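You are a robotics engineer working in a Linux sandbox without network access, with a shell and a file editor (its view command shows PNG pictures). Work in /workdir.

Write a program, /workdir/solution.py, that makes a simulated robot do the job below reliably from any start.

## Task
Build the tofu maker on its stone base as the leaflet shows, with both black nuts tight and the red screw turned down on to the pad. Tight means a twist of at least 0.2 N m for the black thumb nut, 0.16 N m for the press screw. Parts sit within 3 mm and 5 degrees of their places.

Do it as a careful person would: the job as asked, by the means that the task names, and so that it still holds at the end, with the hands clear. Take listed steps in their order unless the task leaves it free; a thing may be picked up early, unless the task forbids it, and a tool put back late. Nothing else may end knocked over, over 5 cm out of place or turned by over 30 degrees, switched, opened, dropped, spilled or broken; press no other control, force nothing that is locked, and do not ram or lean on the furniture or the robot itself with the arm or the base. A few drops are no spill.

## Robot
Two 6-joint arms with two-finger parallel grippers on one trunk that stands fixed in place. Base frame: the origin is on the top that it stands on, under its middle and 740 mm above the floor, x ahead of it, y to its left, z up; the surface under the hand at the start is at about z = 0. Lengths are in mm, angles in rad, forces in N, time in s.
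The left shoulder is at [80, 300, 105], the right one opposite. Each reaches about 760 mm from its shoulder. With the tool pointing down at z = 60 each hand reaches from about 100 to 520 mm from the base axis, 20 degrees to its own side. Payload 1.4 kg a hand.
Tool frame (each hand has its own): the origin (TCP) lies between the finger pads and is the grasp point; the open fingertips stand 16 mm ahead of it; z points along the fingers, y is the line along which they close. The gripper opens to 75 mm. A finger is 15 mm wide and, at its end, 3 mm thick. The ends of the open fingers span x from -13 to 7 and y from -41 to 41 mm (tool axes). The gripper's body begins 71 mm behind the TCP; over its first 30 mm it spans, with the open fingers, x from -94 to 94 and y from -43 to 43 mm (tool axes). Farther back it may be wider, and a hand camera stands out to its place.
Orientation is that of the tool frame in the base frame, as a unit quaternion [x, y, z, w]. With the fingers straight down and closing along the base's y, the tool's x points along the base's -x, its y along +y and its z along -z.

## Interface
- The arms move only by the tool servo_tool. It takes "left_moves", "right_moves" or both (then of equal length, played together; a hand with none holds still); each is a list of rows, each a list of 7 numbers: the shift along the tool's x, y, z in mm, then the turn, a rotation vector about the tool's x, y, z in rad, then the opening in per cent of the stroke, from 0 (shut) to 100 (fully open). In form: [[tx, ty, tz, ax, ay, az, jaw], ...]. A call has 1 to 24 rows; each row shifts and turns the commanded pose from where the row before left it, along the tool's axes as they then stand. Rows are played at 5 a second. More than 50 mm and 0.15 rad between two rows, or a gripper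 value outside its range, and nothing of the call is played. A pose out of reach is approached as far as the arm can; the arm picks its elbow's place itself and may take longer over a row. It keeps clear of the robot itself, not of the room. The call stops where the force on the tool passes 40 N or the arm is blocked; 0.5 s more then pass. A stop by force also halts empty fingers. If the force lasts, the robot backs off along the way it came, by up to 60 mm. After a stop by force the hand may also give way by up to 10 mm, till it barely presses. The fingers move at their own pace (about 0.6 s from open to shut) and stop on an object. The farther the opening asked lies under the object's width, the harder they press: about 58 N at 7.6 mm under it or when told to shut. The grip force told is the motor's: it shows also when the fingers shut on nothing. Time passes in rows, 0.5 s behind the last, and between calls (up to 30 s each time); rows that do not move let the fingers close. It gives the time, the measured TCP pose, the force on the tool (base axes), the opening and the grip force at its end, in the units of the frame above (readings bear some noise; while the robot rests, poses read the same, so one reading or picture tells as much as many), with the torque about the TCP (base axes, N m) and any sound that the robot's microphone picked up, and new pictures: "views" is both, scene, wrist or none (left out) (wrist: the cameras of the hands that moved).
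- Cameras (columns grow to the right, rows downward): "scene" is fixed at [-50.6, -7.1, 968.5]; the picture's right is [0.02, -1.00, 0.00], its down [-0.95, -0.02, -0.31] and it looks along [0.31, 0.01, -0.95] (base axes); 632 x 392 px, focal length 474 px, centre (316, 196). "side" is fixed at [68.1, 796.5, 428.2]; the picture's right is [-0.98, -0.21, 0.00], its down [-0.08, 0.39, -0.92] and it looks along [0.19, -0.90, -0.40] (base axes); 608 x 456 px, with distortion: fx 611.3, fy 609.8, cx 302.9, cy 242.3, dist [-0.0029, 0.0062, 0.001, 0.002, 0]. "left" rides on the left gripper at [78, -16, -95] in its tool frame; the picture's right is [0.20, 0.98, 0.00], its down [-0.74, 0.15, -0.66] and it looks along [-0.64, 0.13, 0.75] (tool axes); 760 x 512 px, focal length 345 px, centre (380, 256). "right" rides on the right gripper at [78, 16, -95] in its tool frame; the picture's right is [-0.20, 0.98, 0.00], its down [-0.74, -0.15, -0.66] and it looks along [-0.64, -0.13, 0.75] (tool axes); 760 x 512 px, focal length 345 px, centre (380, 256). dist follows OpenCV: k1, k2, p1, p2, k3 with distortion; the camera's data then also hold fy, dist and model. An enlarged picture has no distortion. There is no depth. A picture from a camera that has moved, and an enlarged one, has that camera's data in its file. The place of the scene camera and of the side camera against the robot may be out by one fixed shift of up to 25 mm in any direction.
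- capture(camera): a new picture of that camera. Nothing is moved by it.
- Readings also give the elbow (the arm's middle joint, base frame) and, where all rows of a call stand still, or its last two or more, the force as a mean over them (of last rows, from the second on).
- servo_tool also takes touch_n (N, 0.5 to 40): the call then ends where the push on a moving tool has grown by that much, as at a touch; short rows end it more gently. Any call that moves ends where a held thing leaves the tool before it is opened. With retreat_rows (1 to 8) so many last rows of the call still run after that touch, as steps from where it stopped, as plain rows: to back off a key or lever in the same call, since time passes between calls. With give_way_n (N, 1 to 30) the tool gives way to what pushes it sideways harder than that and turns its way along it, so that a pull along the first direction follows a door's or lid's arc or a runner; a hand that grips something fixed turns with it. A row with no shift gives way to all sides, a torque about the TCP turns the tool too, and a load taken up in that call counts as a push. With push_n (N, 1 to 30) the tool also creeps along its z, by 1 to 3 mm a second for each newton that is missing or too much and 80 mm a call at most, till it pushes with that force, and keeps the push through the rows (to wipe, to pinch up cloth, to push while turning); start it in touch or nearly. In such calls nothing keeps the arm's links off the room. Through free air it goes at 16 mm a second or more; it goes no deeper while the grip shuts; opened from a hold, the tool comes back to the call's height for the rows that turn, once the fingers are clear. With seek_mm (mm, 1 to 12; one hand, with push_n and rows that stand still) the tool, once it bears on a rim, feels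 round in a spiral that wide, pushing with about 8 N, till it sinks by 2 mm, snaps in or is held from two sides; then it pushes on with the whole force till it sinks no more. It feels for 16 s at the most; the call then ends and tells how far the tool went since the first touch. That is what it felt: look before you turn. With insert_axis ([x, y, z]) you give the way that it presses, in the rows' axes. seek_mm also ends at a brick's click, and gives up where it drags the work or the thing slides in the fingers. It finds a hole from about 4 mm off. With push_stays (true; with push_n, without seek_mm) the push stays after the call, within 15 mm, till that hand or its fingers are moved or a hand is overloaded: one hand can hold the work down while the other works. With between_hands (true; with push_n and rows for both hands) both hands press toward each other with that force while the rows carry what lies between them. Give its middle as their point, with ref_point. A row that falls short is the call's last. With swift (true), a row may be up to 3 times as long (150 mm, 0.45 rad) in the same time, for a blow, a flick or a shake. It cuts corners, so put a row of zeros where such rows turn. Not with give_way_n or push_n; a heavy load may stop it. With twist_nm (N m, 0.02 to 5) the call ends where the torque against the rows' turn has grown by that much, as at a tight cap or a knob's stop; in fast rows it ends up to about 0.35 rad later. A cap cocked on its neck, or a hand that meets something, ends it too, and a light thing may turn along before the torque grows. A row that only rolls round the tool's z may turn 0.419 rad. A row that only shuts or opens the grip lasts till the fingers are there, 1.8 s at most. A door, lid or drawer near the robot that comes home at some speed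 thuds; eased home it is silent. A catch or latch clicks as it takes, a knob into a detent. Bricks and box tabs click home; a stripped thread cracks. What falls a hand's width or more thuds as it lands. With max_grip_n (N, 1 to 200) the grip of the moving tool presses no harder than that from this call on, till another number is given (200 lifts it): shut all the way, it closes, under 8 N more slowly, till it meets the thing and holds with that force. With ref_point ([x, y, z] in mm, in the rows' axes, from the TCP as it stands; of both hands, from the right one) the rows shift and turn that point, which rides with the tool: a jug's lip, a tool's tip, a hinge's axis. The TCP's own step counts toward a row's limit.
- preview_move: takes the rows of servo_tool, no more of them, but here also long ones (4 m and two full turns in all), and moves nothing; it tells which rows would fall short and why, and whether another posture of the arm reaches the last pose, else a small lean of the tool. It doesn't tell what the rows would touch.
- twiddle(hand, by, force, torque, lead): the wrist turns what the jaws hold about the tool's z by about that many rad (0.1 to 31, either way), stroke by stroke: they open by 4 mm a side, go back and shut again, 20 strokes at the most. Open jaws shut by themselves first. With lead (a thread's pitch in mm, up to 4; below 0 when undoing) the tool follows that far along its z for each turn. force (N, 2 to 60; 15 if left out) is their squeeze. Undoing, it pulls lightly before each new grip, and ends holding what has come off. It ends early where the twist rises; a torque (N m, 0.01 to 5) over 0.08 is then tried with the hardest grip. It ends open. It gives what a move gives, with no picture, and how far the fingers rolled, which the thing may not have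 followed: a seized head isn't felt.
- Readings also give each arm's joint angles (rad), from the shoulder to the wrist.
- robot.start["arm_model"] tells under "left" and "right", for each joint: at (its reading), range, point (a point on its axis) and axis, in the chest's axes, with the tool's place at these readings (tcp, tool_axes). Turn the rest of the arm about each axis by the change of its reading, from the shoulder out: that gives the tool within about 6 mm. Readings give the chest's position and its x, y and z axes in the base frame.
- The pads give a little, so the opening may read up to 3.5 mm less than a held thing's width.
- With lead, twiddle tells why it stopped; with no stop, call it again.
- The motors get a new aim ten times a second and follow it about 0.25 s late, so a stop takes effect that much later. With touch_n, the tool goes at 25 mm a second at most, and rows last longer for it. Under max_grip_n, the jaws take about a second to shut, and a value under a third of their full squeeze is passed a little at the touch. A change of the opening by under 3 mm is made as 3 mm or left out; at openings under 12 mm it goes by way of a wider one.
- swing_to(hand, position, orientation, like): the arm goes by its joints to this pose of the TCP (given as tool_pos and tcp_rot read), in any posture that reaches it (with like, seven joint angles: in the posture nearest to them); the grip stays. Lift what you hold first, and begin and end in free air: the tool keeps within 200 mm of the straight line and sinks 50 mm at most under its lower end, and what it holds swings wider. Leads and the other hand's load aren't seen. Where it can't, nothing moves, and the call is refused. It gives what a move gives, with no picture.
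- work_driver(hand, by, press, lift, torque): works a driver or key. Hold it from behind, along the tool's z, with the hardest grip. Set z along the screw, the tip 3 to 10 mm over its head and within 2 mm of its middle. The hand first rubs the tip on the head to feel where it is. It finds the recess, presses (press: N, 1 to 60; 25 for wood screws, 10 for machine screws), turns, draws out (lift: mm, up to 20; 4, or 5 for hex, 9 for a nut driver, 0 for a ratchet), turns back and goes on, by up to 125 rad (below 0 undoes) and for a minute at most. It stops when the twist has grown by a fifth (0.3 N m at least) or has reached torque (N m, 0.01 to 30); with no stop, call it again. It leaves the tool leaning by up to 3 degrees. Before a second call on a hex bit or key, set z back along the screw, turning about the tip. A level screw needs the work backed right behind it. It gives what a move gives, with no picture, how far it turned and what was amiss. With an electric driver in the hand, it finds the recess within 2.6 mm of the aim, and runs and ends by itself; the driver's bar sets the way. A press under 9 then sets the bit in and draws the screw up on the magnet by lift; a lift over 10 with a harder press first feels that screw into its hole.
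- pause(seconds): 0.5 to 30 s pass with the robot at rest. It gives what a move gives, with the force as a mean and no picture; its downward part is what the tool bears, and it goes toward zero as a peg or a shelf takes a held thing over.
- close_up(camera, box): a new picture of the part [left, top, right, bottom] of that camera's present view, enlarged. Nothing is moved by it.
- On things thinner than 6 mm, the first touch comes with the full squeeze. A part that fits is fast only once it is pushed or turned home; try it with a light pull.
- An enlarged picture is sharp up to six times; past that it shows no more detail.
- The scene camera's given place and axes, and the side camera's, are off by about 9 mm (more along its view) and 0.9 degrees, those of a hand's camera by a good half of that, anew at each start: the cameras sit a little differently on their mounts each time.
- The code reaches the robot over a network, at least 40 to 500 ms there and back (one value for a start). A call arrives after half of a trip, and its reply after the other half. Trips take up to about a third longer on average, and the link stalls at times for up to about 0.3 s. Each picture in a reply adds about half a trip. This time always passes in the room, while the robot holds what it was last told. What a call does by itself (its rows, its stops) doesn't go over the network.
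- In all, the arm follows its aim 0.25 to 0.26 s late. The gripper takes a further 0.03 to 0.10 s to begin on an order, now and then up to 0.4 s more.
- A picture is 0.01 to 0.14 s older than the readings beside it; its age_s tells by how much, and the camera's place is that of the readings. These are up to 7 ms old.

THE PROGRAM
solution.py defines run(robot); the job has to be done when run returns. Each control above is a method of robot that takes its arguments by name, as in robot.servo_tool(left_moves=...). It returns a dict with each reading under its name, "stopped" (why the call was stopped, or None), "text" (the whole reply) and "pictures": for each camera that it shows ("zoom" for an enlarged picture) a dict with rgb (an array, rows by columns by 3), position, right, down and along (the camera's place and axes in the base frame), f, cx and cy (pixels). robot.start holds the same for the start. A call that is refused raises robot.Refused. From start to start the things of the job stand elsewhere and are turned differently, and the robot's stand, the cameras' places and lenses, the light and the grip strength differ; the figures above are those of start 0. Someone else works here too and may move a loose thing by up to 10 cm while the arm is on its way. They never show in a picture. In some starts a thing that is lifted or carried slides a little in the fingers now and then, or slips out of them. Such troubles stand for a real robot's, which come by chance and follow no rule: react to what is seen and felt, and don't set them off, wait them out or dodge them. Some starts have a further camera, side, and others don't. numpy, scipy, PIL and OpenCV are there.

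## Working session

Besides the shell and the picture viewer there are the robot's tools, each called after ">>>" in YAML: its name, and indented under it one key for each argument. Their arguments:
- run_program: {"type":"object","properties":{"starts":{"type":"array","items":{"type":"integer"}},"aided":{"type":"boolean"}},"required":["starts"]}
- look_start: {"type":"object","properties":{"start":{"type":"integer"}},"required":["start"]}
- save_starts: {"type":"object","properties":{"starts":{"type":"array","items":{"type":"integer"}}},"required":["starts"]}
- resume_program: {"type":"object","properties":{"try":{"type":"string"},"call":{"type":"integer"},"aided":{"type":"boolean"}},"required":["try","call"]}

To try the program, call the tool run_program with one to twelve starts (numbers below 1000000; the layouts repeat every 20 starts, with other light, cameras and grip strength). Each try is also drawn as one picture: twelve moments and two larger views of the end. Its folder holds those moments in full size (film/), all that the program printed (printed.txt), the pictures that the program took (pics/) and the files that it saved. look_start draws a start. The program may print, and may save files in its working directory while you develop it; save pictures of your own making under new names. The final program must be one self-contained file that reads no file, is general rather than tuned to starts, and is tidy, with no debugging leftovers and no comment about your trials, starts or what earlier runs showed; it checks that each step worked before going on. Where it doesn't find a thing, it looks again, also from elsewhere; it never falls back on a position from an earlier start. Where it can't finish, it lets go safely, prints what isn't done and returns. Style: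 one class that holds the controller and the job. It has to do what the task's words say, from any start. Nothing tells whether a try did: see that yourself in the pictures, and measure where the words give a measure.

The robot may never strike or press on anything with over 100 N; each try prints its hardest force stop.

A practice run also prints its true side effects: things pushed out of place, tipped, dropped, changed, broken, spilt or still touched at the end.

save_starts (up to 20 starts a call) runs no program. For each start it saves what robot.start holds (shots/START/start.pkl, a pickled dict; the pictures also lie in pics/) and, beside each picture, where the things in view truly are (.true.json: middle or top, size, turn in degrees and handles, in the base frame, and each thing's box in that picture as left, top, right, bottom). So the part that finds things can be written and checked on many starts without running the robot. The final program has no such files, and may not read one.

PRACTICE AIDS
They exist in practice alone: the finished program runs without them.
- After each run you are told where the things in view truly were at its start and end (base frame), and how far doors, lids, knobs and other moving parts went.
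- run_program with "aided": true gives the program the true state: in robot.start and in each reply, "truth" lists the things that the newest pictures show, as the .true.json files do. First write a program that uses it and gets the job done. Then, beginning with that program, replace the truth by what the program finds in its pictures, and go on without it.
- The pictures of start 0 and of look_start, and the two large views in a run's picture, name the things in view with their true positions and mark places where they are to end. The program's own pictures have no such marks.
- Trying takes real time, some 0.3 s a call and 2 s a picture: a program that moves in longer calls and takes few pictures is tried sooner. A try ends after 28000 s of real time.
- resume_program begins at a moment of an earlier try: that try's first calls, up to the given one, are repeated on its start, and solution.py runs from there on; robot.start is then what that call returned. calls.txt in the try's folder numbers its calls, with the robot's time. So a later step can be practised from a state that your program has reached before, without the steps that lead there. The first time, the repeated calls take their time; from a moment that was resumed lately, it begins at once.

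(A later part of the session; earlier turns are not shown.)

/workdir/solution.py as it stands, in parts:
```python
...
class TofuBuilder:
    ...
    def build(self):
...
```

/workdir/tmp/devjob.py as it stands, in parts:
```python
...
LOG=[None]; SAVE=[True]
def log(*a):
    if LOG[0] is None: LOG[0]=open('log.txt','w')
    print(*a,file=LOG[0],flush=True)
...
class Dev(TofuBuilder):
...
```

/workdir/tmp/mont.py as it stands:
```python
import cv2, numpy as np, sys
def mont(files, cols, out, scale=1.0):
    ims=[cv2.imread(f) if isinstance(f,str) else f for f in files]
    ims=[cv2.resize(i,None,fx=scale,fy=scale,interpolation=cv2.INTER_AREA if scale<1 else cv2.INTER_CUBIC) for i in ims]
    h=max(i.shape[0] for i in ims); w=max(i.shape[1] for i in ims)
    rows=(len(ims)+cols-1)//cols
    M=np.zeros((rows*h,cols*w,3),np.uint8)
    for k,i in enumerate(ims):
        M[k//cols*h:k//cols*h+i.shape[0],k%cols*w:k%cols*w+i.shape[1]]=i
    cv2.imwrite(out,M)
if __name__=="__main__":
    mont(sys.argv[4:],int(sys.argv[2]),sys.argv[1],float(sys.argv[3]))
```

```bash
cd /workdir && cat > tmp/full.py <<'EOF'
def run(robot):
    s=Dev(robot)
    try: s.build()
    except Exception as e: traceback.print_exc(file=LOG[0]); print('CRASH',s.robot.n,repr(e))
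    log('END',s.robot.n,s.robot.last['t'],time.process_time())
EOF
cat > src/a_doc.py <<'EOF'
"""Builds the tofu maker: plate, long walls, short walls, board, pad, beam, both nuts and the press screw.

The parts are found by their tops in the scene camera's picture and then followed by fitting their edges to every
picture of the hand cameras. The same fits tell how far each arm truly is from its readings. Each step is checked
in a picture before the next begins, and after a mishap the job goes on from what is then seen.
"""
EOF
cat > build.sh <<'EOF'
#!/bin/bash
# build.sh final | build.sh <dev file>
cd /workdir
if [ "$1" = final ]; then cat src/*.py | grep -v '^ *log(' > solution.py; else cat $(ls src/*.py | grep -v z_run) tmp/devjob.py "$1" > solution.py; fi
python3 -m py_compile solution.py && wc -l solution.py
EOF
./build.sh final; grep -n "log(\|d6(\|robot\.n\b\|robot\.last" solution.py | grep -v np.log; python3 -m pyflakes solution.py 2>&1 | head; awk 'length>120' solution.py | wc -l; ./build.sh tmp/full.py; cp -r src src_032; cat tmp/stat.py; cat tmp/dev.py | head -150
```

```text
2023 solution.py
python3.13: No module named pyflakes
32
2129 solution.py
import sys,re,glob,os
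import numpy as np
def nums(s): return [float(x) for x in re.findall(r'-?\d+\.?\d*(?:e[-+]?\d+)?',s)]
res={}
for pat in sys.argv[1:]:
  for d in sorted(glob.glob('/workdir/runs/'+pat)):
    if not os.path.exists(d+'/log.txt'): continue
    kind=None; cur=[]; final=False
    def flush():
        global cur
        if cur and final: res.setdefault(kind,[]).append(d.split('start')[1]+':'+' '.join(cur))
        cur=[]
    for l in open(d+'/log.txt'):
        if l.startswith('PICK'):
            flush(); kind=re.sub(r'^(left|right) ','',l[5:l.index('[')].strip()); final=prev.startswith('hold') or '027' in d
        elif l.startswith('   sunk'): cur.append('%.0f'%nums(l)[2])
        elif l.startswith('   stir') or l.startswith('   peck'):
            c=l[3]
            if cur and cur[-1][0]==c: cur[-1]=c+'%d'%(int(cur[-1][1:])+1)
            else: cur.append(c+'1')
        prev=l
    flush()
for k,v in res.items():
    v2=[x for x in v if len(x.split())>1]
    print(k,len(v),'|',' | '.join(v2))
import pickle,sys,glob,json,time,os
_src=''.join(open(_f).read() for _f in sorted(glob.glob('/workdir/src/*.py'))+['/workdir/tmp/devjob.py'] if 'z_run' not in _f)
open('/workdir/tmp/all.py','w').write(_src); exec(compile(_src,'/workdir/tmp/all.py','exec'))
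from mont import mont
def load_start(k):
    s=pickle.load(open(f'/workdir/shots/{k}/start.pkl','rb'))
    tr={}
    for f in sorted(glob.glob(f'/workdir/shots/{k}/pics/*.true.json')):
        for t in json.load(open(f))['things']: tr[(t['name'],*t['centre'])]=t
    s['truth']=list(tr.values()); return s
class FakeRobot:
    Refused=Exception
    def __init__(s,st): s.start=st
def load_state(k,f):
    s=Dev(FakeRobot(load_start(k))); s.load('/workdir/runs/'+f); return s
class Refused(Exception): pass
class Diverged(BaseException): pass
def read_rec(run):
    out=[]; f=open(f'/workdir/runs/{run}/rec.pkl','rb'); files={}
    for p in sorted(glob.glob(f'/workdir/runs/{run}/pics/*.png'),key=lambda p:int(os.path.basename(p).split('_')[0])): files.setdefault(os.path.basename(p)[:-4].split('_')[1],[]).append(p)
    while True:
        try: e=pickle.load(f)
        except EOFError: return out
        if isinstance(e[2],dict):
            for c,p in e[2]['pictures'].items(): p['file']=files[c].pop(0)
        out.append(e)
def with_rgb(r): return dict(r,pictures={c:dict(p,rgb=cv2.imread(p['file'])[...,::-1].copy()) for c,p in r['pictures'].items()})
class Replay:
    """Gives the recorded replies whatever is asked; raises Diverged when the calls differ by more than tol."""
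    Refused=Refused
    def __init__(s,run,at=0,until=10**9,tol=5.0): s.rec=read_rec(run); s.start=with_rgb(s.rec[0][2]); s.i=at; s.until=until; s.tol=tol
    def __getattr__(s,k):
        def g(**kw):
            s.i+=1
            if s.i>=len(s.rec) or s.i>s.until: raise Diverged('end')
            m,a,r=s.rec[s.i]
            if m!=k or set(a)!=set(kw): raise Diverged(f'call {s.i}: {m} {list(a)} vs {k} {list(kw)}')
            for key in a:
                if key.endswith('moves') and np.abs(np.sum(a[key],0)-np.sum(kw[key],0))[:3].max()>s.tol: raise Diverged(f'call {s.i} rows differ')
            if isinstance(r,str): raise Refused(r)
            return with_rgb(r)
        return g
def replay(run,state=None,until=10**9,tol=5.0,out=sys.stdout):
    SAVE[0]=False; LOG[0]=out
    s=Dev(Replay(run,state or 0,until,tol))
    try:
        if state: s.load(f'/workdir/runs/{run}/s{state:04d}.pkl'); s.carry_on()
        else: s.build()
    except Diverged as e: print('DIVERGED',e)
    return s
```

>>> run_program:
  starts: [120,121,122,123,124,125,126,127,132,133,135,138]
  aided: true

```text
start 120: the program ran to its end; ended at 1504 s after 626 calls; force stops 0; side effects: none; picture: runs/032_start120/film.png
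truly, at the start (base frame, mm): tofu maker base middle [345.0, 143.0, 88.0], turned -88.0 degrees; drain plate middle [265.0, -114.0, 6.0], turned -78.0 degrees; long mould wall middle [397.0, -263.0, 40.0], turned -8.0 degrees; short mould wall middle [409.0, -176.0, 40.0], turned -8.0 degrees; long mould wall middle [391.0, -306.0, 40.0], turned -8.0 degrees; short mould wall middle [403.0, -219.0, 40.0], turned -8.0 degrees; pressing board middle [181.0, 194.0, 20.0], turned -127.0 degrees; pressure pad middle [187.0, -120.0, 8.0], turned -113.0 degrees; cross beam middle [461.0, 176.0, 10.0], turned -91.0 degrees; black thumb nut middle [340.0, -32.0, 8.0], turned -119.0 degrees; black thumb nut middle [424.0, -75.0, 8.0], turned -83.0 degrees; press screw middle [293.0, 334.0, 41.0], turned -129.0 degrees; drying rack middle [400.0, -241.0, 10.0], turned -8.0 degrees; screw stand middle [293.0, 334.0, 16.0], turned -129.0 degrees; green leaf glass middle [305.0, 460.0, 38.0], turned -90.0 degrees; amber tea flask middle [210.0, 460.0, 33.0], turned -90.0 degrees
truly, at the end (base frame, mm): tofu maker base middle [345.0, 143.0, 88.0], turned -88.0 degrees; drain plate middle [344.0, 143.0, 38.0], turned -88.0 degrees; long mould wall middle [307.0, 142.0, 62.0], turned 92.0 degrees; short mould wall middle [342.0, 203.0, 62.0], turned -178.0 degrees; long mould wall middle [381.0, 144.0, 62.0], turned 92.0 degrees; short mould wall middle [346.0, 82.0, 62.0], turned -178.0 degrees; pressing board middle [345.0, 144.0, 100.0], turned -88.0 degrees; pressure pad middle [345.0, 144.0, 120.0], turned -126.0 degrees; cross beam middle [344.0, 144.0, 152.0], turned -89.0 degrees; black thumb nut middle [342.0, 251.0, 170.0], turned -132.0 degrees; black thumb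 nut middle [348.0, 35.0, 170.0], turned -67.0 degrees; press screw middle [344.0, 144.0, 163.0], turned -44.0 degrees; screw stand middle [293.0, 334.0, 16.0], turned -129.0 degrees; green leaf glass middle [305.0, 460.0, 38.0], turned -90.0 degrees; amber tea flask middle [210.0, 460.0, 33.0], turned -90.0 degrees; drying rack middle [400.0, -241.0, 10.0], turned -8.0 degrees
the beam is not seen where it was; trying again
The tofu maker is built.

start 121: the program ran to its end; ended at 1549 s after 580 calls; force stops 0; side effects: none; picture: runs/032_start121/film.png
truly, at the start (base frame, mm): tofu maker base middle [331.0, 126.0, 88.0], turned -90.0 degrees; drain plate middle [260.0, -80.0, 6.0], turned -102.0 degrees; long mould wall middle [324.0, -277.0, 40.0], turned -2.0 degrees; short mould wall middle [327.0, -189.0, 40.0], turned -2.0 degrees; long mould wall middle [323.0, -321.0, 40.0], turned -2.0 degrees; short mould wall middle [325.0, -233.0, 40.0], turned -2.0 degrees; pressing board middle [185.0, 210.0, 20.0], turned -74.0 degrees; pressure pad middle [181.0, -17.0, 8.0], turned -82.0 degrees; cross beam middle [449.0, 133.0, 10.0], turned -89.0 degrees; black thumb nut middle [405.0, -52.0, 8.0], turned -109.0 degrees; black thumb nut middle [456.0, -91.0, 8.0], turned -97.0 degrees; press screw middle [365.0, 339.0, 41.0], turned -98.0 degrees; screw stand middle [365.0, 339.0, 16.0], turned -98.0 degrees; drying rack middle [325.0, -255.0, 10.0], turned -2.0 degrees; green leaf glass middle [305.0, 460.0, 38.0], turned -90.0 degrees; amber tea flask middle [210.0, 460.0, 33.0], turned -90.0 degrees
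truly, at the end (base frame, mm): tofu maker base middle [331.0, 126.0, 88.0], turned -90.0 degrees; drain plate middle [330.0, 126.0, 38.0], turned -90.0 degrees; long mould wall middle [293.0, 127.0, 62.0], turned 90.0 degrees; short mould wall middle [330.0, 187.0, 62.0], turned 179.0 degrees; long mould wall middle [367.0, 125.0, 62.0], turned 90.0 degrees; short mould wall middle [329.0, 66.0, 62.0], turned 179.0 degrees; pressing board middle [330.0, 126.0, 100.0], turned -90.0 degrees; pressure pad middle [331.0, 127.0, 120.0], turned -109.0 degrees; cross beam middle [330.0, 126.0, 152.0], turned -90.0 degrees; black thumb nut middle [331.0, 234.0, 170.0], turned -92.0 degrees; black thumb nut middle [330.0, 18.0, 170.0], turned -89.0 degrees; press screw middle [330.0, 126.0, 163.0], turned -47.0 degrees; green leaf glass middle [305.0, 460.0, 38.0], turned -90.0 degrees; screw stand middle [364.0, 339.0, 16.0], turned -98.0 degrees; amber tea flask middle [210.0, 460.0, 33.0], turned -90.0 degrees; drying rack middle [325.0, -255.0, 10.0], turned -2.0 degrees
the screw is not seen where it was; trying again
The tofu maker is built.

start 122: the program ran to its end; ended at 1571 s after 655 calls; force stops 0; side effects: none; picture: runs/032_start122/film.png
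truly, at the start (base frame, mm): tofu maker base middle [334.0, 134.0, 88.0], turned -97.0 degrees; drain plate middle [248.0, -87.0, 6.0], turned -92.0 degrees; long mould wall middle [237.0, -268.0, 40.0], turned -7.0 degrees; short mould wall middle [249.0, -181.0, 40.0], turned -7.0 degrees; long mould wall middle [232.0, -311.0, 40.0], turned -7.0 degrees; short mould wall middle [243.0, -224.0, 40.0], turned -7.0 degrees; pressing board middle [161.0, 127.0, 20.0], turned -105.0 degrees; pressure pad middle [147.0, -17.0, 8.0], turned -107.0 degrees; cross beam middle [447.0, 130.0, 10.0], turned -90.0 degrees; black thumb nut middle [425.0, -68.0, 8.0], turned -66.0 degrees; black thumb nut middle [312.0, -48.0, 8.0], turned -81.0 degrees; press screw middle [354.0, 335.0, 41.0], turned -100.0 degrees; screw stand middle [354.0, 335.0, 16.0], turned -100.0 degrees; drying rack middle [240.0, -246.0, 10.0], turned -7.0 degrees; green leaf glass middle [305.0, 460.0, 38.0], turned -90.0 degrees; amber tea flask middle [210.0, 460.0, 33.0], turned -90.0 degrees
truly, at the end (base frame, mm): tofu maker base middle [334.0, 134.0, 88.0], turned -97.0 degrees; drain plate middle [334.0, 134.0, 38.0], turned 83.0 degrees; long mould wall middle [298.0, 139.0, 62.0], turned 83.0 degrees; short mould wall middle [342.0, 195.0, 62.0], turned 173.0 degrees; long mould wall middle [371.0, 130.0, 62.0], turned 83.0 degrees; short mould wall middle [326.0, 74.0, 62.0], turned 173.0 degrees; pressing board middle [334.0, 133.0, 100.0], turned 83.0 degrees; pressure pad middle [333.0, 133.0, 120.0], turned -113.0 degrees; cross beam middle [334.0, 134.0, 152.0], turned -97.0 degrees; black thumb nut middle [321.0, 27.0, 170.0], turned -88.0 degrees; black thumb nut middle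 [348.0, 242.0, 170.0], turned -50.0 degrees; press screw middle [334.0, 134.0, 163.0], turned -56.0 degrees; green leaf glass middle [305.0, 460.0, 38.0], turned -90.0 degrees; screw stand middle [353.0, 335.0, 16.0], turned -100.0 degrees; amber tea flask middle [210.0, 460.0, 33.0], turned -90.0 degrees; drying rack middle [240.0, -246.0, 10.0], turned -7.0 degrees
the plate slipped out of the left hand; trying again
the screw is not seen where it was; trying again
The tofu maker is built.

start 123: the program ran to its end; ended at 1619 s after 608 calls; force stops 0; side effects: none; picture: runs/032_start123/film.png
truly, at the start (base frame, mm): tofu maker base middle [333.0, 131.0, 88.0], turned -97.0 degrees; drain plate middle [301.0, -75.0, 6.0], turned -85.0 degrees; long mould wall middle [254.0, -268.0, 40.0], turned -15.0 degrees; short mould wall middle [277.0, -183.0, 40.0], turned -15.0 degrees; long mould wall middle [242.0, -310.0, 40.0], turned -15.0 degrees; short mould wall middle [265.0, -226.0, 40.0], turned -15.0 degrees; pressing board middle [178.0, 110.0, 20.0], turned -113.0 degrees; pressure pad middle [210.0, -69.0, 8.0], turned -61.0 degrees; cross beam middle [457.0, 112.0, 10.0], turned -94.0 degrees; black thumb nut middle [437.0, -67.0, 8.0], turned -83.0 degrees; black thumb nut middle [374.0, -72.0, 8.0], turned -103.0 degrees; press screw middle [292.0, 353.0, 41.0], turned -67.0 degrees; screw stand middle [292.0, 353.0, 16.0], turned -67.0 degrees; drying rack middle [259.0, -247.0, 10.0], turned -15.0 degrees; green leaf glass middle [305.0, 460.0, 38.0], turned -90.0 degrees; amber tea flask middle [210.0, 460.0, 33.0], turned -90.0 degrees
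truly, at the end (base frame, mm): tofu maker base middle [333.0, 131.0, 88.0], turned -97.0 degrees; drain plate middle [332.0, 131.0, 38.0], turned -98.0 degrees; long mould wall middle [295.0, 136.0, 62.0], turned 83.0 degrees; short mould wall middle [340.0, 191.0, 62.0], turned -7.0 degrees; long mould wall middle [369.0, 126.0, 62.0], turned -97.0 degrees; short mould wall middle [324.0, 70.0, 62.0], turned 173.0 degrees; pressing board middle [332.0, 131.0, 100.0], turned -98.0 degrees; pressure pad middle [331.0, 131.0, 120.0], turned 4.0 degrees; cross beam middle [332.0, 132.0, 152.0], turned -97.0 degrees; black thumb nut middle [319.0, 24.0, 170.0], turned -63.0 degrees; black thumb nut middle [346.0, 238.0, 170.0], turned 33.0 degrees; press screw middle [332.0, 132.0, 163.0], turned -96.0 degrees; screw stand middle [290.0, 353.0, 16.0], turned -67.0 degrees; green leaf glass middle [305.0, 460.0, 38.0], turned -90.0 degrees; amber tea flask middle [210.0, 460.0, 33.0], turned -90.0 degrees; drying rack middle [259.0, -245.0, 10.0], turned -15.0 degrees
the long wall does not sit in its place; trying again
the nut is not seen where it was; trying again
The tofu maker is built.

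start 124: the program ran to its end; ended at 1612 s after 654 calls; force stops 0; side effects: none; picture: runs/032_start124/film.png
truly, at the start (base frame, mm): tofu maker base middle [341.0, 132.0, 88.0], turned -89.0 degrees; drain plate middle [271.0, -80.0, 6.0], turned -90.0 degrees; long mould wall middle [234.0, -258.0, 40.0], turned 0.0 degrees; short mould wall middle [234.0, -170.0, 40.0], turned 0.0 degrees; long mould wall middle [234.0, -302.0, 40.0], turned 0.0 degrees; short mould wall middle [234.0, -214.0, 40.0], turned 0.0 degrees; pressing board middle [169.0, 125.0, 20.0], turned -80.0 degrees; pressure pad middle [180.0, -81.0, 8.0], turned -117.0 degrees; cross beam middle [447.0, 130.0, 10.0], turned -90.0 degrees; black thumb nut middle [427.0, -30.0, 8.0], turned -98.0 degrees; black thumb nut middle [422.0, -100.0, 8.0], turned -70.0 degrees; press screw middle [176.0, 264.0, 41.0], turned -110.0 degrees; drying rack middle [234.0, -236.0, 10.0], turned 0.0 degrees; green leaf glass middle [305.0, 460.0, 38.0], turned -90.0 degrees; screw stand middle [176.0, 264.0, 16.0], turned -110.0 degrees; tofu maker leaflet middle [591.0, -57.0, 133.0], turned -91.0 degrees
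truly, at the end (base frame, mm): tofu maker base middle [341.0, 132.0, 88.0], turned -89.0 degrees; drain plate middle [341.0, 132.0, 38.0], turned 91.0 degrees; long mould wall middle [303.0, 131.0, 62.0], turned -89.0 degrees; short mould wall middle [339.0, 193.0, 62.0], turned -179.0 degrees; long mould wall middle [377.0, 132.0, 62.0], turned 91.0 degrees; short mould wall middle [342.0, 71.0, 62.0], turned -179.0 degrees; pressing board middle [341.0, 132.0, 100.0], turned -89.0 degrees; pressure pad middle [340.0, 132.0, 120.0], turned -128.0 degrees; cross beam middle [341.0, 131.0, 152.0], turned -89.0 degrees; black thumb nut middle [339.0, 240.0, 170.0], turned 26.0 degrees; black thumb nut middle [343.0, 24.0, 170.0], turned 36.0 degrees; press screw middle [341.0, 131.0, 163.0], turned -98.0 degrees; green leaf glass middle [305.0, 460.0, 38.0], turned -90.0 degrees; amber tea flask middle [210.0, 460.0, 33.0], turned -90.0 degrees; drying rack middle [234.0, -237.0, 10.0], turned 0.0 degrees; screw stand middle [176.0, 262.0, 16.0], turned -109.0 degrees
the nut is not seen where it was; trying again
The tofu maker is built.

start 125: the program ran to its end; ended at 1634 s after 631 calls; force stops 0; side effects: none; picture: runs/032_start125/film.png
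truly, at the start (base frame, mm): tofu maker base middle [329.0, 131.0, 88.0], turned -95.0 degrees; drain plate middle [216.0, -99.0, 6.0], turned -104.0 degrees; long mould wall middle [395.0, -271.0, 40.0], turned 4.0 degrees; short mould wall middle [390.0, -183.0, 40.0], turned 4.0 degrees; long mould wall middle [398.0, -315.0, 40.0], turned 4.0 degrees; short mould wall middle [393.0, -227.0, 40.0], turned 4.0 degrees; pressing board middle [164.0, 146.0, 20.0], turned -62.0 degrees; pressure pad middle [133.0, -47.0, 8.0], turned -73.0 degrees; cross beam middle [452.0, 125.0, 10.0], turned -91.0 degrees; black thumb nut middle [414.0, -57.0, 8.0], turned -60.0 degrees; black thumb nut middle [332.0, -41.0, 8.0], turned -61.0 degrees; press screw middle [223.0, 342.0, 41.0], turned -123.0 degrees; drying rack middle [394.0, -249.0, 10.0], turned 4.0 degrees; screw stand middle [223.0, 342.0, 16.0], turned -123.0 degrees; green leaf glass middle [305.0, 460.0, 38.0], turned -90.0 degrees; amber tea flask middle [210.0, 460.0, 33.0], turned -90.0 degrees
truly, at the end (base frame, mm): tofu maker base middle [329.0, 131.0, 88.0], turned -95.0 degrees; drain plate middle [328.0, 131.0, 38.0], turned -95.0 degrees; long mould wall middle [291.0, 135.0, 62.0], turned 85.0 degrees; short mould wall middle [333.0, 192.0, 62.0], turned 174.0 degrees; long mould wall middle [365.0, 128.0, 62.0], turned 85.0 degrees; short mould wall middle [323.0, 71.0, 62.0], turned 174.0 degrees; pressing board middle [328.0, 131.0, 100.0], turned -95.0 degrees; pressure pad middle [327.0, 132.0, 120.0], turned -80.0 degrees; cross beam middle [328.0, 130.0, 152.0], turned -95.0 degrees; black thumb nut middle [320.0, 23.0, 170.0], turned -56.0 degrees; black thumb nut middle [338.0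, 239.0, 170.0], turned 0.0 degrees; press screw middle [328.0, 130.0, 163.0], turned -167.0 degrees; green leaf glass middle [305.0, 460.0, 38.0], turned -90.0 degrees; screw stand middle [222.0, 341.0, 16.0], turned -124.0 degrees; amber tea flask middle [210.0, 460.0, 33.0], turned -90.0 degrees; drying rack middle [394.0, -249.0, 10.0], turned 3.0 degrees
The tofu maker is built.

start 126: the program ran to its end; ended at 1822 s after 613 calls; force stops 0; side effects: none; picture: runs/032_start126/film.png
truly, at the start (base frame, mm): tofu maker base middle [339.0, 141.0, 88.0], turned -94.0 degrees; drain plate middle [293.0, -84.0, 6.0], turned -87.0 degrees; long mould wall middle [243.0, -269.0, 40.0], turned -13.0 degrees; short mould wall middle [262.0, -183.0, 40.0], turned -13.0 degrees; long mould wall middle [233.0, -312.0, 40.0], turned -13.0 degrees; short mould wall middle [253.0, -226.0, 40.0], turned -13.0 degrees; pressing board middle [191.0, 89.0, 20.0], turned -114.0 degrees; pressure pad middle [172.0, -58.0, 8.0], turned -62.0 degrees; cross beam middle [460.0, 119.0, 10.0], turned -88.0 degrees; black thumb nut middle [377.0, -52.0, 8.0], turned -106.0 degrees; black thumb nut middle [430.0, -124.0, 8.0], turned -107.0 degrees; press screw middle [176.0, 263.0, 41.0], turned -60.0 degrees; drying rack middle [248.0, -247.0, 10.0], turned -13.0 degrees; green leaf glass middle [305.0, 460.0, 38.0], turned -90.0 degrees; screw stand middle [176.0, 263.0, 16.0], turned -60.0 degrees; pale upper shelf middle [270.0, 552.0, 7.0], turned 0.0 degrees
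truly, at the end (base frame, mm): tofu maker base middle [339.0, 141.0, 88.0], turned -94.0 degrees; drain plate middle [340.0, 141.0, 38.0], turned -94.0 degrees; long mould wall middle [302.0, 144.0, 62.0], turned -94.0 degrees; short mould wall middle [343.0, 202.0, 62.0], turned 176.0 degrees; long mould wall middle [376.0, 138.0, 62.0], turned 86.0 degrees; short mould wall middle [334.0, 80.0, 62.0], turned 176.0 degrees; pressing board middle [338.0, 141.0, 100.0], turned 86.0 degrees; pressure pad middle [338.0, 142.0, 120.0], turned -82.0 degrees; cross beam middle [339.0, 141.0, 152.0], turned -94.0 degrees; black thumb nut middle [347.0, 249.0, 170.0], turned -88.0 degrees; black thumb nut middle [332.0, 33.0, 170.0], turned -68.0 degrees; press screw middle [339.0, 141.0, 163.0], turned -48.0 degrees; drying rack middle [248.0, -247.0, 10.0], turned -13.0 degrees; screw stand middle [174.0, 260.0, 16.0], turned -60.0 degrees; tea tower leaflet middle [574.0, 640.0, 133.0], turned -90.0 degrees
the long wall slipped out of the right hand; trying again
the screw is not seen where it was; trying again
The tofu maker is built.

start 127: the program ran to its end; ended at 104 s after 38 calls; force stops 0; side effects: none; picture: runs/032_start127/film.png
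truly, at the start (base frame, mm): tofu maker base middle [332.0, 128.0, 88.0], turned -93.0 degrees; drain plate middle [212.0, -36.0, 6.0], turned -87.0 degrees; long mould wall middle [333.0, -264.0, 40.0], turned 14.0 degrees; short mould wall middle [312.0, -179.0, 40.0], turned 14.0 degrees; long mould wall middle [344.0, -307.0, 40.0], turned 14.0 degrees; short mould wall middle [323.0, -222.0, 40.0], turned 14.0 degrees; pressing board middle [180.0, 185.0, 20.0], turned -84.0 degrees; pressure pad middle [118.0, 33.0, 8.0], turned -74.0 degrees; cross beam middle [444.0, 194.0, 10.0], turned -94.0 degrees; black thumb nut middle [451.0, -52.0, 8.0], turned -78.0 degrees; black thumb nut middle [339.0, -42.0, 8.0], turned -101.0 degrees; press screw middle [362.0, 341.0, 41.0], turned -102.0 degrees; screw stand middle [362.0, 341.0, 16.0], turned -102.0 degrees; drying rack middle [328.0, -243.0, 10.0], turned 14.0 degrees; green leaf glass middle [305.0, 460.0, 38.0], turned -90.0 degrees; tofu maker leaflet middle [595.0, -125.0, 133.0], turned -89.0 degrees
truly, at the end (base frame, mm): tofu maker base middle [332.0, 128.0, 88.0], turned -93.0 degrees; drain plate middle [346.0, 129.0, 45.0], turned -92.0 degrees; long mould wall middle [333.0, -264.0, 40.0], turned 14.0 degrees; short mould wall middle [312.0, -179.0, 40.0], turned 14.0 degrees; long mould wall middle [344.0, -307.0, 40.0], turned 14.0 degrees; short mould wall middle [323.0, -222.0, 40.0], turned 14.0 degrees; pressing board middle [180.0, 185.0, 20.0], turned -84.0 degrees; pressure pad middle [118.0, 33.0, 8.0], turned -74.0 degrees; cross beam middle [444.0, 194.0, 10.0], turned -94.0 degrees; black thumb nut middle [451.0, -52.0, 8.0], turned -78.0 degrees; black thumb nut middle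 [339.0, -42.0, 8.0], turned -101.0 degrees; press screw middle [362.0, 341.0, 41.0], turned -102.0 degrees; green leaf glass middle [305.0, 460.0, 38.0], turned -90.0 degrees; screw stand middle [362.0, 341.0, 16.0], turned -102.0 degrees; amber tea flask middle [210.0, 460.0, 33.0], turned -90.0 degrees; drying rack middle [328.0, -243.0, 10.0], turned 14.0 degrees
the plate slipped out of the left hand; trying again
no hand can get at the plate; trying again
no hand can get at the plate; trying again
no hand can get at the plate; trying again
no hand can get at the plate; trying again
no hand can get at the plate; trying again
no hand can get at the plate; trying again
no hand can get at the plate; giving up
Not done (too many mishaps): beam, board, plate, long wall, long wall, short wall, short wall, screw, pad, nut, nut.

start 132: the program ran to its end; ended at 1515 s after 649 calls; force stops 0; side effects: none; picture: runs/032_start132/film.png
truly, at the start (base frame, mm): tofu maker base middle [336.0, 150.0, 88.0], turned -93.0 degrees; drain plate middle [280.0, -64.0, 6.0], turned -93.0 degrees; long mould wall middle [276.0, -262.0, 40.0], turned 4.0 degrees; short mould wall middle [270.0, -174.0, 40.0], turned 4.0 degrees; long mould wall middle [278.0, -306.0, 40.0], turned 4.0 degrees; short mould wall middle [273.0, -218.0, 40.0], turned 4.0 degrees; pressing board middle [189.0, 175.0, 20.0], turned -103.0 degrees; pressure pad middle [202.0, -107.0, 8.0], turned -92.0 degrees; cross beam middle [447.0, 130.0, 10.0], turned -90.0 degrees; black thumb nut middle [363.0, -57.0, 8.0], turned -64.0 degrees; black thumb nut middle [411.0, -91.0, 8.0], turned -90.0 degrees; press screw middle [164.0, 298.0, 41.0], turned -93.0 degrees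; drying rack middle [274.0, -240.0, 10.0], turned 4.0 degrees; green leaf glass middle [305.0, 460.0, 38.0], turned -90.0 degrees; screw stand middle [164.0, 298.0, 16.0], turned -93.0 degrees; amber tea flask middle [210.0, 460.0, 33.0], turned -90.0 degrees
truly, at the end (base frame, mm): tofu maker base middle [336.0, 150.0, 88.0], turned -93.0 degrees; drain plate middle [336.0, 150.0, 38.0], turned -93.0 degrees; long mould wall middle [299.0, 153.0, 62.0], turned 87.0 degrees; short mould wall middle [339.0, 211.0, 62.0], turned 177.0 degrees; long mould wall middle [372.0, 148.0, 62.0], turned 87.0 degrees; short mould wall middle [333.0, 90.0, 62.0], turned 177.0 degrees; pressing board middle [337.0, 151.0, 100.0], turned -94.0 degrees; pressure pad middle [337.0, 152.0, 120.0], turned -105.0 degrees; cross beam middle [336.0, 150.0, 152.0], turned -94.0 degrees; black thumb nut middle [343.0, 258.0, 170.0], turned -32.0 degrees; black thumb nut middle [330.0, 43.0, 170.0], turned -65.0 degrees; press screw middle [336.0, 150.0, 163.0], turned -99.0 degrees; green leaf glass middle [305.0, 460.0, 38.0], turned -90.0 degrees; amber tea flask middle [210.0, 460.0, 33.0], turned -90.0 degrees; drying rack middle [274.0, -240.0, 10.0], turned 4.0 degrees; screw stand middle [164.0, 295.0, 16.0], turned -93.0 degrees
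The tofu maker is built.

start 133: the program ran to its end; ended at 1547 s after 599 calls; force stops 0; side effects: none; picture: runs/032_start133/film.png
truly, at the start (base frame, mm): tofu maker base middle [341.0, 151.0, 88.0], turned -88.0 degrees; drain plate middle [289.0, -79.0, 6.0], turned -73.0 degrees; long mould wall middle [263.0, -266.0, 40.0], turned -2.0 degrees; short mould wall middle [266.0, -178.0, 40.0], turned -2.0 degrees; long mould wall middle [261.0, -310.0, 40.0], turned -2.0 degrees; short mould wall middle [264.0, -222.0, 40.0], turned -2.0 degrees; pressing board middle [165.0, 113.0, 20.0], turned -118.0 degrees; pressure pad middle [197.0, -28.0, 8.0], turned -67.0 degrees; cross beam middle [451.0, 73.0, 10.0], turned -91.0 degrees; black thumb nut middle [367.0, -32.0, 8.0], turned -107.0 degrees; black thumb nut middle [405.0, -139.0, 8.0], turned -69.0 degrees; press screw middle [380.0, 359.0, 41.0], turned -108.0 degrees; screw stand middle [380.0, 359.0, 16.0], turned -108.0 degrees; drying rack middle [263.0, -244.0, 10.0], turned -2.0 degrees; green leaf glass middle [305.0, 460.0, 38.0], turned -90.0 degrees; amber tea flask middle [210.0, 460.0, 33.0], turned -90.0 degrees
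truly, at the end (base frame, mm): tofu maker base middle [341.0, 151.0, 88.0], turned -88.0 degrees; drain plate middle [341.0, 150.0, 38.0], turned 92.0 degrees; long mould wall middle [303.0, 150.0, 62.0], turned 92.0 degrees; short mould wall middle [338.0, 211.0, 62.0], turned -178.0 degrees; long mould wall middle [378.0, 152.0, 62.0], turned 92.0 degrees; short mould wall middle [342.0, 90.0, 62.0], turned -178.0 degrees; pressing board middle [342.0, 150.0, 100.0], turned -88.0 degrees; pressure pad middle [341.0, 150.0, 120.0], turned -176.0 degrees; cross beam middle [341.0, 151.0, 152.0], turned -88.0 degrees; black thumb nut middle [337.0, 259.0, 170.0], turned -104.0 degrees; black thumb nut middle [345.0, 43.0, 170.0], turned -35.0 degrees; press screw middle [341.0, 151.0, 163.0], turned -103.0 degrees; green leaf glass middle [305.0, 460.0, 38.0], turned -90.0 degrees; screw stand middle [377.0, 358.0, 16.0], turned -108.0 degrees; amber tea flask middle [210.0, 460.0, 33.0], turned -90.0 degrees; drying rack middle [263.0, -244.0, 10.0], turned -2.0 degrees
the pad is not seen where it was; trying again
The tofu maker is built.

start 135: the program ran to its end; ended at 1656 s after 638 calls; force stops 0; side effects: none; picture: runs/032_start135/film.png
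truly, at the start (base frame, mm): tofu maker base middle [334.0, 137.0, 88.0], turned -95.0 degrees; drain plate middle [233.0, -82.0, 6.0], turned -91.0 degrees; long mould wall middle [263.0, -274.0, 40.0], turned -3.0 degrees; short mould wall middle [268.0, -186.0, 40.0], turned -3.0 degrees; long mould wall middle [261.0, -318.0, 40.0], turned -3.0 degrees; short mould wall middle [265.0, -230.0, 40.0], turned -3.0 degrees; pressing board middle [159.0, 93.0, 20.0], turned -78.0 degrees; pressure pad middle [159.0, -104.0, 8.0], turned -98.0 degrees; cross beam middle [454.0, 113.0, 10.0], turned -85.0 degrees; black thumb nut middle [421.0, -50.0, 8.0], turned -82.0 degrees; black thumb nut middle [371.0, -46.0, 8.0], turned -90.0 degrees; press screw middle [358.0, 326.0, 41.0], turned -114.0 degrees; screw stand middle [358.0, 326.0, 16.0], turned -114.0 degrees; drying rack middle [264.0, -252.0, 10.0], turned -3.0 degrees; green leaf glass middle [305.0, 460.0, 38.0], turned -90.0 degrees; pale upper shelf middle [270.0, 552.0, 7.0], turned 0.0 degrees
truly, at the end (base frame, mm): tofu maker base middle [334.0, 137.0, 88.0], turned -95.0 degrees; drain plate middle [333.0, 138.0, 38.0], turned -95.0 degrees; long mould wall middle [296.0, 140.0, 62.0], turned -95.0 degrees; short mould wall middle [339.0, 198.0, 62.0], turned 175.0 degrees; long mould wall middle [370.0, 133.0, 62.0], turned 85.0 degrees; short mould wall middle [328.0, 75.0, 62.0], turned 175.0 degrees; pressing board middle [334.0, 135.0, 100.0], turned 85.0 degrees; pressure pad middle [333.0, 135.0, 120.0], turned -122.0 degrees; cross beam middle [333.0, 137.0, 152.0], turned -95.0 degrees; black thumb nut middle [324.0, 29.0, 170.0], turned -85.0 degrees; black thumb nut middle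 [343.0, 245.0, 170.0], turned -92.0 degrees; press screw middle [333.0, 137.0, 163.0], turned -46.0 degrees; green leaf glass middle [305.0, 460.0, 38.0], turned -90.0 degrees; screw stand middle [356.0, 324.0, 16.0], turned -114.0 degrees; amber tea flask middle [210.0, 460.0, 33.0], turned -90.0 degrees; drying rack middle [264.0, -252.0, 10.0], turned -3.0 degrees
the long wall does not sit in its place; trying again
The tofu maker is built.

start 138: the program ran to its end; ended at 860 s after 390 calls; force stops 0; side effects: none; picture: runs/032_start138/film.png
truly, at the start (base frame, mm): tofu maker base middle [335.0, 137.0, 88.0], turned -91.0 degrees; drain plate middle [286.0, -68.0, 6.0], turned -72.0 degrees; long mould wall middle [269.0, -262.0, 40.0], turned 0.0 degrees; short mould wall middle [268.0, -174.0, 40.0], turned 0.0 degrees; long mould wall middle [269.0, -306.0, 40.0], turned 0.0 degrees; short mould wall middle [269.0, -218.0, 40.0], turned 0.0 degrees; pressing board middle [204.0, 150.0, 20.0], turned -81.0 degrees; pressure pad middle [207.0, -31.0, 8.0], turned -117.0 degrees; cross beam middle [440.0, 139.0, 10.0], turned -92.0 degrees; black thumb nut middle [367.0, -40.0, 8.0], turned -104.0 degrees; black thumb nut middle [388.0, -98.0, 8.0], turned -100.0 degrees; press screw middle [390.0, 350.0, 41.0], turned -60.0 degrees; screw stand middle [390.0, 350.0, 16.0], turned -60.0 degrees; drying rack middle [269.0, -240.0, 10.0], turned 0.0 degrees; green leaf glass middle [305.0, 460.0, 38.0], turned -90.0 degrees; amber tea flask middle [210.0, 460.0, 33.0], turned -90.0 degrees
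truly, at the end (base frame, mm): tofu maker base middle [335.0, 137.0, 88.0], turned -91.0 degrees; drain plate middle [335.0, 137.0, 38.0], turned -91.0 degrees; long mould wall middle [298.0, 137.0, 62.0], turned -91.0 degrees; short mould wall middle [335.0, 198.0, 62.0], turned 179.0 degrees; long mould wall middle [371.0, 136.0, 62.0], turned 89.0 degrees; short mould wall middle [334.0, 75.0, 62.0], turned 179.0 degrees; pressing board middle [335.0, 136.0, 100.0], turned -91.0 degrees; pressure pad middle [164.0, -15.0, 14.0], turned 101.0 degrees; cross beam middle [440.0, 139.0, 10.0], turned -92.0 degrees; black thumb nut middle [367.0, -40.0, 8.0], turned -104.0 degrees; black thumb nut middle [388.0, -98.0, 8.0], turned -100.0 degrees; press screw middle [390.0, 350.0, 41.0], turned -60.0 degrees; green leaf glass middle [305.0, 460.0, 38.0], turned -90.0 degrees; screw stand middle [390.0, 350.0, 16.0], turned -60.0 degrees; amber tea flask middle [210.0, 460.0, 33.0], turned -90.0 degrees; drying rack middle [269.0, -241.0, 10.0], turned 0.0 degrees
the long wall does not sit in its place; trying again
the pad slipped out of the left hand; trying again
the pad is not seen where it was; trying again
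the pad is not seen where it was; trying again
the pad is not seen where it was; trying again
the pad is not seen where it was; trying again
the pad is not seen where it was; trying again
the pad is not seen where it was; trying again
the pad is not seen where it was; giving up
Not done (too many mishaps): beam, screw, nut, nut, pad.
```

```bash
cd /workdir; for k in 122 126 127 138; do echo == $k; n=$(grep -n "slipped" runs/032_start$k/log.txt | head -1 | cut -d: -f1); sed -n "$((n-7)),$((n+9))p" runs/032_start$k/log.txt | cut -c1-230; done
```

```text
== 122
  #41 t=99.9 cpu0.5 seen B64(3 1 -0) Bm71(2 1 -0) Bd73(2 2 -0) P86(2 1 -0) S81(2 1 0) N70(3 0 -0) Pd79(2 1 -0)
#41 left at [208.5 -61.   71.2] miss [ 1.4 -0.8  0.1 -0.3 -0.2 -0.3] F [ 0.  -0.2  1.3]
  #42 t=102.3 cpu0.5 seen B68(3 1 -0) Bm86(2 1 -0) Bd69(2 2 -0) P87(2 1 -0) S50(2 1 0) N74(3 0 -0) Pd81(2 1 -0)
#42 left at [209.1 -59.8  45. ] miss [ 0.9 -1.  -0.2 -0.1 -0.1 -0.1] F [0.2 0.  0.6]
  #43 t=104.7 cpu0.5 seen B70(3 1 -0) Bm88(2 1 -0) Bd67(2 1 -0) P81(2 0 -0) S36! N78(3 0 -0) Pd84(2 1 -0)
#43 left at [208.9 -60.   19. ] miss [ 0.2 -1.1  0.9 -0.1 -0.2  0.3] F [ 0.3 -0.1  1.1]
  #45 TEXT ['stopped in row 6 (left hand): the held thing left the tool; the commanded pose is now the measured one']
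TROUBLE 45 the plate slipped out of the left hand
#46 left at [210.4 -56.7 110.1] miss [ 0.3 -1.2  6.9 -0.9 -0.2  0. ] F [-2.6  3.4 -3.6]
  #47 t=115.3 cpu0.3 seen P81! L80(3 1 -0) L78(2 -0 -0) S81(2 0 -0) S74(2 1 0) N72(3 0 0) N75(3 0 -0) Pd64(2 1 -0)
#47 left at [217.9 -47.4 114.8] miss [ 1.6 -0.5  1.5 -0.3 -0.1  0.1] F [ 2.1 -2.8  0.3]
INSPECT plate 0.88 138 [ -1.1   1.2 -32.8  -0.2   0.4  -0.4] [0.13, 0.28, 0.28, 0.87, 0.88, 0.88, 0.88]
  level 0.87 [ 0.   0.   0.4  0.5  0.3 -0. ]
  #47 t=115.3 cpu0.3 seen P87(2 1 -0) L81(3 1 -0) L78(2 -0 -0) S81(2 0 -0) S74(2 1 0) N73(3 0 0) N75(3 0 -0) Pd64(2 1 -0)
INSTALL plate call 47 t 115.3 cpu 31
hold plate 8.0 [ 0.  0. 20.] 0 75.0
PICK left plate [208.7 -57.3   0.1]
== 126
#102 right at [ 235.7 -312.5   87.9] miss [-0.2  0.1  0.2 -0.1 -0.2 -0.2] F [-0.3  0.1  1.5]
  #103 t=294.4 cpu0.2 seen L74(2 -0 0) S74(2 -0 0) S86(2 -0 0) N87(2 -0 -0)
#103 right at [ 234.5 -312.5   63.1] miss [ 0.6  0.1  0.3  0.  -0.3 -0. ] F [ 0.1 -0.5  1.1]
  #105 held long wall 0.81 op 11.2 grip 55.0 [ 0.2  0.1 -0.7 -0.5 -0.2 -0.2] (1 -0 1 tilt1) 
  #105 t=299.0 cpu0.2 seen S71(2 -0 0) S80(2 -0 0) N79(2 -0 -0)
#105 right at [ 233.9 -312.3   98.2] miss [ 0.5  0.  -0.4 -0.1  0.4  0. ] F [-1.1 -1.4 -2.9]
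  #106 TEXT ['stopped in row 4 (right hand): the held thing left the tool; the commanded pose is now the measured one']
TROUBLE 106 the long wall slipped out of the right hand
#107 right at [ 234.4 -310.4  206.6] miss [-0.7 -1.  -0.1  0.1  0.2  0. ] F [-1.3  1.9 -3.7]
#108 right at [ 225.1 -313.3  206.9] miss [ 0.  -1.  -0.5 -0.1  0.3 -0.2] F [ 1.2 -0.3  4.1]
  #109 t=308.4 cpu0.3 seen B85(2 0 -0) Bm82(3 1 -0) L80! S69(2 -0 0) S80(2 -0 0) N73(2 1 -0) N73(2 -0 -0)
#109 right at [ 224.5 -314.3  181. ] miss [ 0.4 -0.1  0.4 -0.1 -0.2 -0.4] F [0.7 0.9 1.8]
INSPECT long wall 0.69 70 [ -7.1  -0.8 -69.6   1.5   3.3   0.6] [0.22, 0.16, 0.16, 0.14, 0.16, 0.15, 0.15, 0.18, 0.2, 0.46, 0.46, 0.54, 0.54, 0.69, 0.66, 0.67, 0.41, 0.43, 0.56, 0.35, 0.48, 0.45, 0.47, 0.36, 0.5, 0.41, 0.44, 0.33,
#110 right at [ 225.1 -314.6  207.4] miss [-0.6  0.1 -1.5  0.1  0.4 -0.1] F [-0.8 -2.1 -3.8]
#111 right at [ 206.5 -297.1  206.3] miss [-0.2 -0.2 -0.4  0.1  0.2 -0.5] F [-0.1 -0.2  2. ]
  #112 t=317.5 cpu0.1 seen L80! S79(2 -0 0) S73(2 -0 0) N72(2 -0 -0)
#112 right at [ 207.6 -297.1  165.5] miss [-1.4 -0.2  0.2  0.1  0.1  0.4] F [-0.4 -1.7  1.5]
== 127
#16 left at [214.2 -36.1  21.1] miss [-0.1  0.5 -0.7  0.2 -0.2 -0.1] F [1.  0.3 1. ]
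  #18 held plate 0.82 op 58.7 grip 53.8 [-0.2  0.  -0.1  0.1  0.   0.1] (2 1 1) 
  #18 t=47.5 cpu0.6 seen B69(3 -1 0) S29! S70(2 -0 0) N70(2 -1 -0) N87(3 -0 -0)
#18 left at [213.8 -36.4  51.7] miss [-1.3 -0.7  3.7 -0.4 -0.3 -0.1] F [-0.5  0.2 -2.6]
#19 left at [217.9 -35.  223.5] miss [-3.2 -0.7  2.5 -0.6 -0.5 -0.4] F [-0.8  0.7 -4.3]
#20 left at [332.8 128.4 222.7] miss [ 1.7 -1.6  3.3 -0.4 -0.6 -0. ] F [ 1.4 -2.3  1.6]
  #21 TEXT ['heard: thud', 'stopped in row 6 (left hand): the held thing left the tool; the commanded pose is now the measured one']
TROUBLE 21 the plate slipped out of the left hand
#22 left at [335.3 127.8 147.7] miss [ 0.6 -0.6  0.1  0.5  0.3 -0. ] F [-2.7  1.8 -2.3]
  #23 t=60.1 cpu0.6 seen B65(2 -1 0) Bm92(3 -0 -0) P82! L68(2 -1 -0) L71(1 -0 -0) S91(1 0 -0) S74(2 -0 0) N91(2 -0 -0) N83(3 -0 -0)
#23 left at [302.2 151.8 148.9] miss [-1.5 -1.  -0.3 -0.   0.2  0.2] F [ 2.7 -1.2  1.5]
INSPECT plate 0.88 131 [ 11.7   1.8 -55.2   1.   11.9   0.5] [0.14, 0.28, 0.27, 0.36, 0.36, 0.36, 0.46, 0.36, 0.35, 0.38, 0.39, 0.35, 0.21, 0.86, 0.88, 0.49, 0.52, 0.45, 0.36, 0.49, 0.39, 0.36, 0.39, 0.3]
  #24 t=64.7 cpu0.5 seen B65(2 -1 -0) Bm93(3 -0 -0) P82! L74(2 -1 -0) L66(1 -0 -0) S90(1 -0 -0) S73(2 -0 0) N87(2 -0 -0) N85(2 -0 -0)
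#24 left at [302.3 152.3 148.9] miss [-1.5 -1.5 -1.1  0.   0.2 -0.2] F [2.5 0.2 1.1]
INSPECT plate 0.88 261 [ 11.6   1.8 -55.2   1.   12.    0.5] [0.14, 0.27, 0.27, 0.37, 0.36, 0.38, 0.46, 0.49, 0.35, 0.35, 0.39, 0.39, 0.21, 0.88, 0.88, 0.51, 0.51, 0.38, 0.32, 0.38, 0.38, 0.29]
  #24 t=64.7 cpu0.4 seen B73(2 -1 -0) Bm93(3 -0 -0) P87(2 -0 1 tilt13) L74(2 -1 -0) L69(1 -1 -0) S91(1 -0 -0) S73(2 -0 0) N85(2 -0 -0) N85(3 -0 -0)
INSTALL plate call 24 t 64.7 cpu 26
== 138
#295 left at [208.6 -31.   44.5] miss [ 0.4  0.6 -0.2  0.2  0.1  0.1] F [-1.2 -0.7  2. ]
  #296 t=639.5 cpu0.1 seen B69(3 1 -0) Pd80(2 0 -0) N82(3 -0 -0) N87(3 -0 -0)
#296 left at [208.1 -30.   19.9] miss [ 0.6 -0.5  0.3  0.1  0.1 -0. ] F [-0.2 -0.1  0.4]
  #298 held pad 0.86 op 27.1 grip 55.0 [-0.2 -0.   0.4  0.1  0.2 -0. ] (2 0 1 tilt1) 
  #298 t=643.7 cpu0.1 seen B67(3 1 -0) N83(3 -0 -0) N84(3 -0 -0)
#298 left at [206.8 -28.6  49.3] miss [ 0.3 -1.5  4.8 -0.7 -0.2 -0. ] F [ 0.2  0.1 -2.4]
  #299 TEXT ['stopped in row 4 (left hand): the held thing left the tool; the commanded pose is now the measured one']
TROUBLE 299 the pad slipped out of the left hand
#300 left at [207.3 -28.5 173.2] miss [ 0.7 -0.9 -3.   0.1  0.1  0.2] F [-2.   5.1 -4. ]
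#301 left at [193.3 -17.8 168.9] miss [-1.9 -0.3  1.3 -0.2  0.1  0.4] F [ 2.  -3.7  2. ]
  #302 t=650.8 cpu0.2 seen B62(4 0 -0) Bm88(3 -0 0) Bd66(3 0 0) L79(2 0 0) L67(4 1 0) S84(2 1 0) Pd86! N85(3 -0 -0)
#302 left at [191.4 -18.7 146.7] miss [-0.7  0.3 -0.6 -0.1 -0.1 -0.1] F [ 1.9 -1.6  1.1]
INSPECT pad 0.00 0 [0. 0. 0. 0. 0. 0.] [0.0, 0.0, 0.0, 0.0, 0.0, 0.0, 0.0, 0.0, 0.0, 0.0, 0.0, 0.0, 0.01, 0.01, 0.02, 0.0, 0.0, 0.0, 0.0, 0.02, 0.06, 0.0, 0.0, 0.17, 0.14]
#303 left at [190.2 -19.3 174.5] miss [ 0.4  0.  -2.7  0.6  0.1 -0.4] F [-1.4  6.2 -3.3]
#304 left at [221.1 -14.9 171.8] miss [-1.7 -0.  -0.  -0.2  0.2  0.1] F [-3.3  5.2 -5.1]
  #305 t=658.4 cpu0.1 seen Pd86! N92(3 -0 -0) N80(3 -0 -0)
#305 left at [220.  -16.3 142.4] miss [-0.6  1.9  2.4 -0.5 -0.6 -0.2] F [ 1.8 -3.7  1.1]
```

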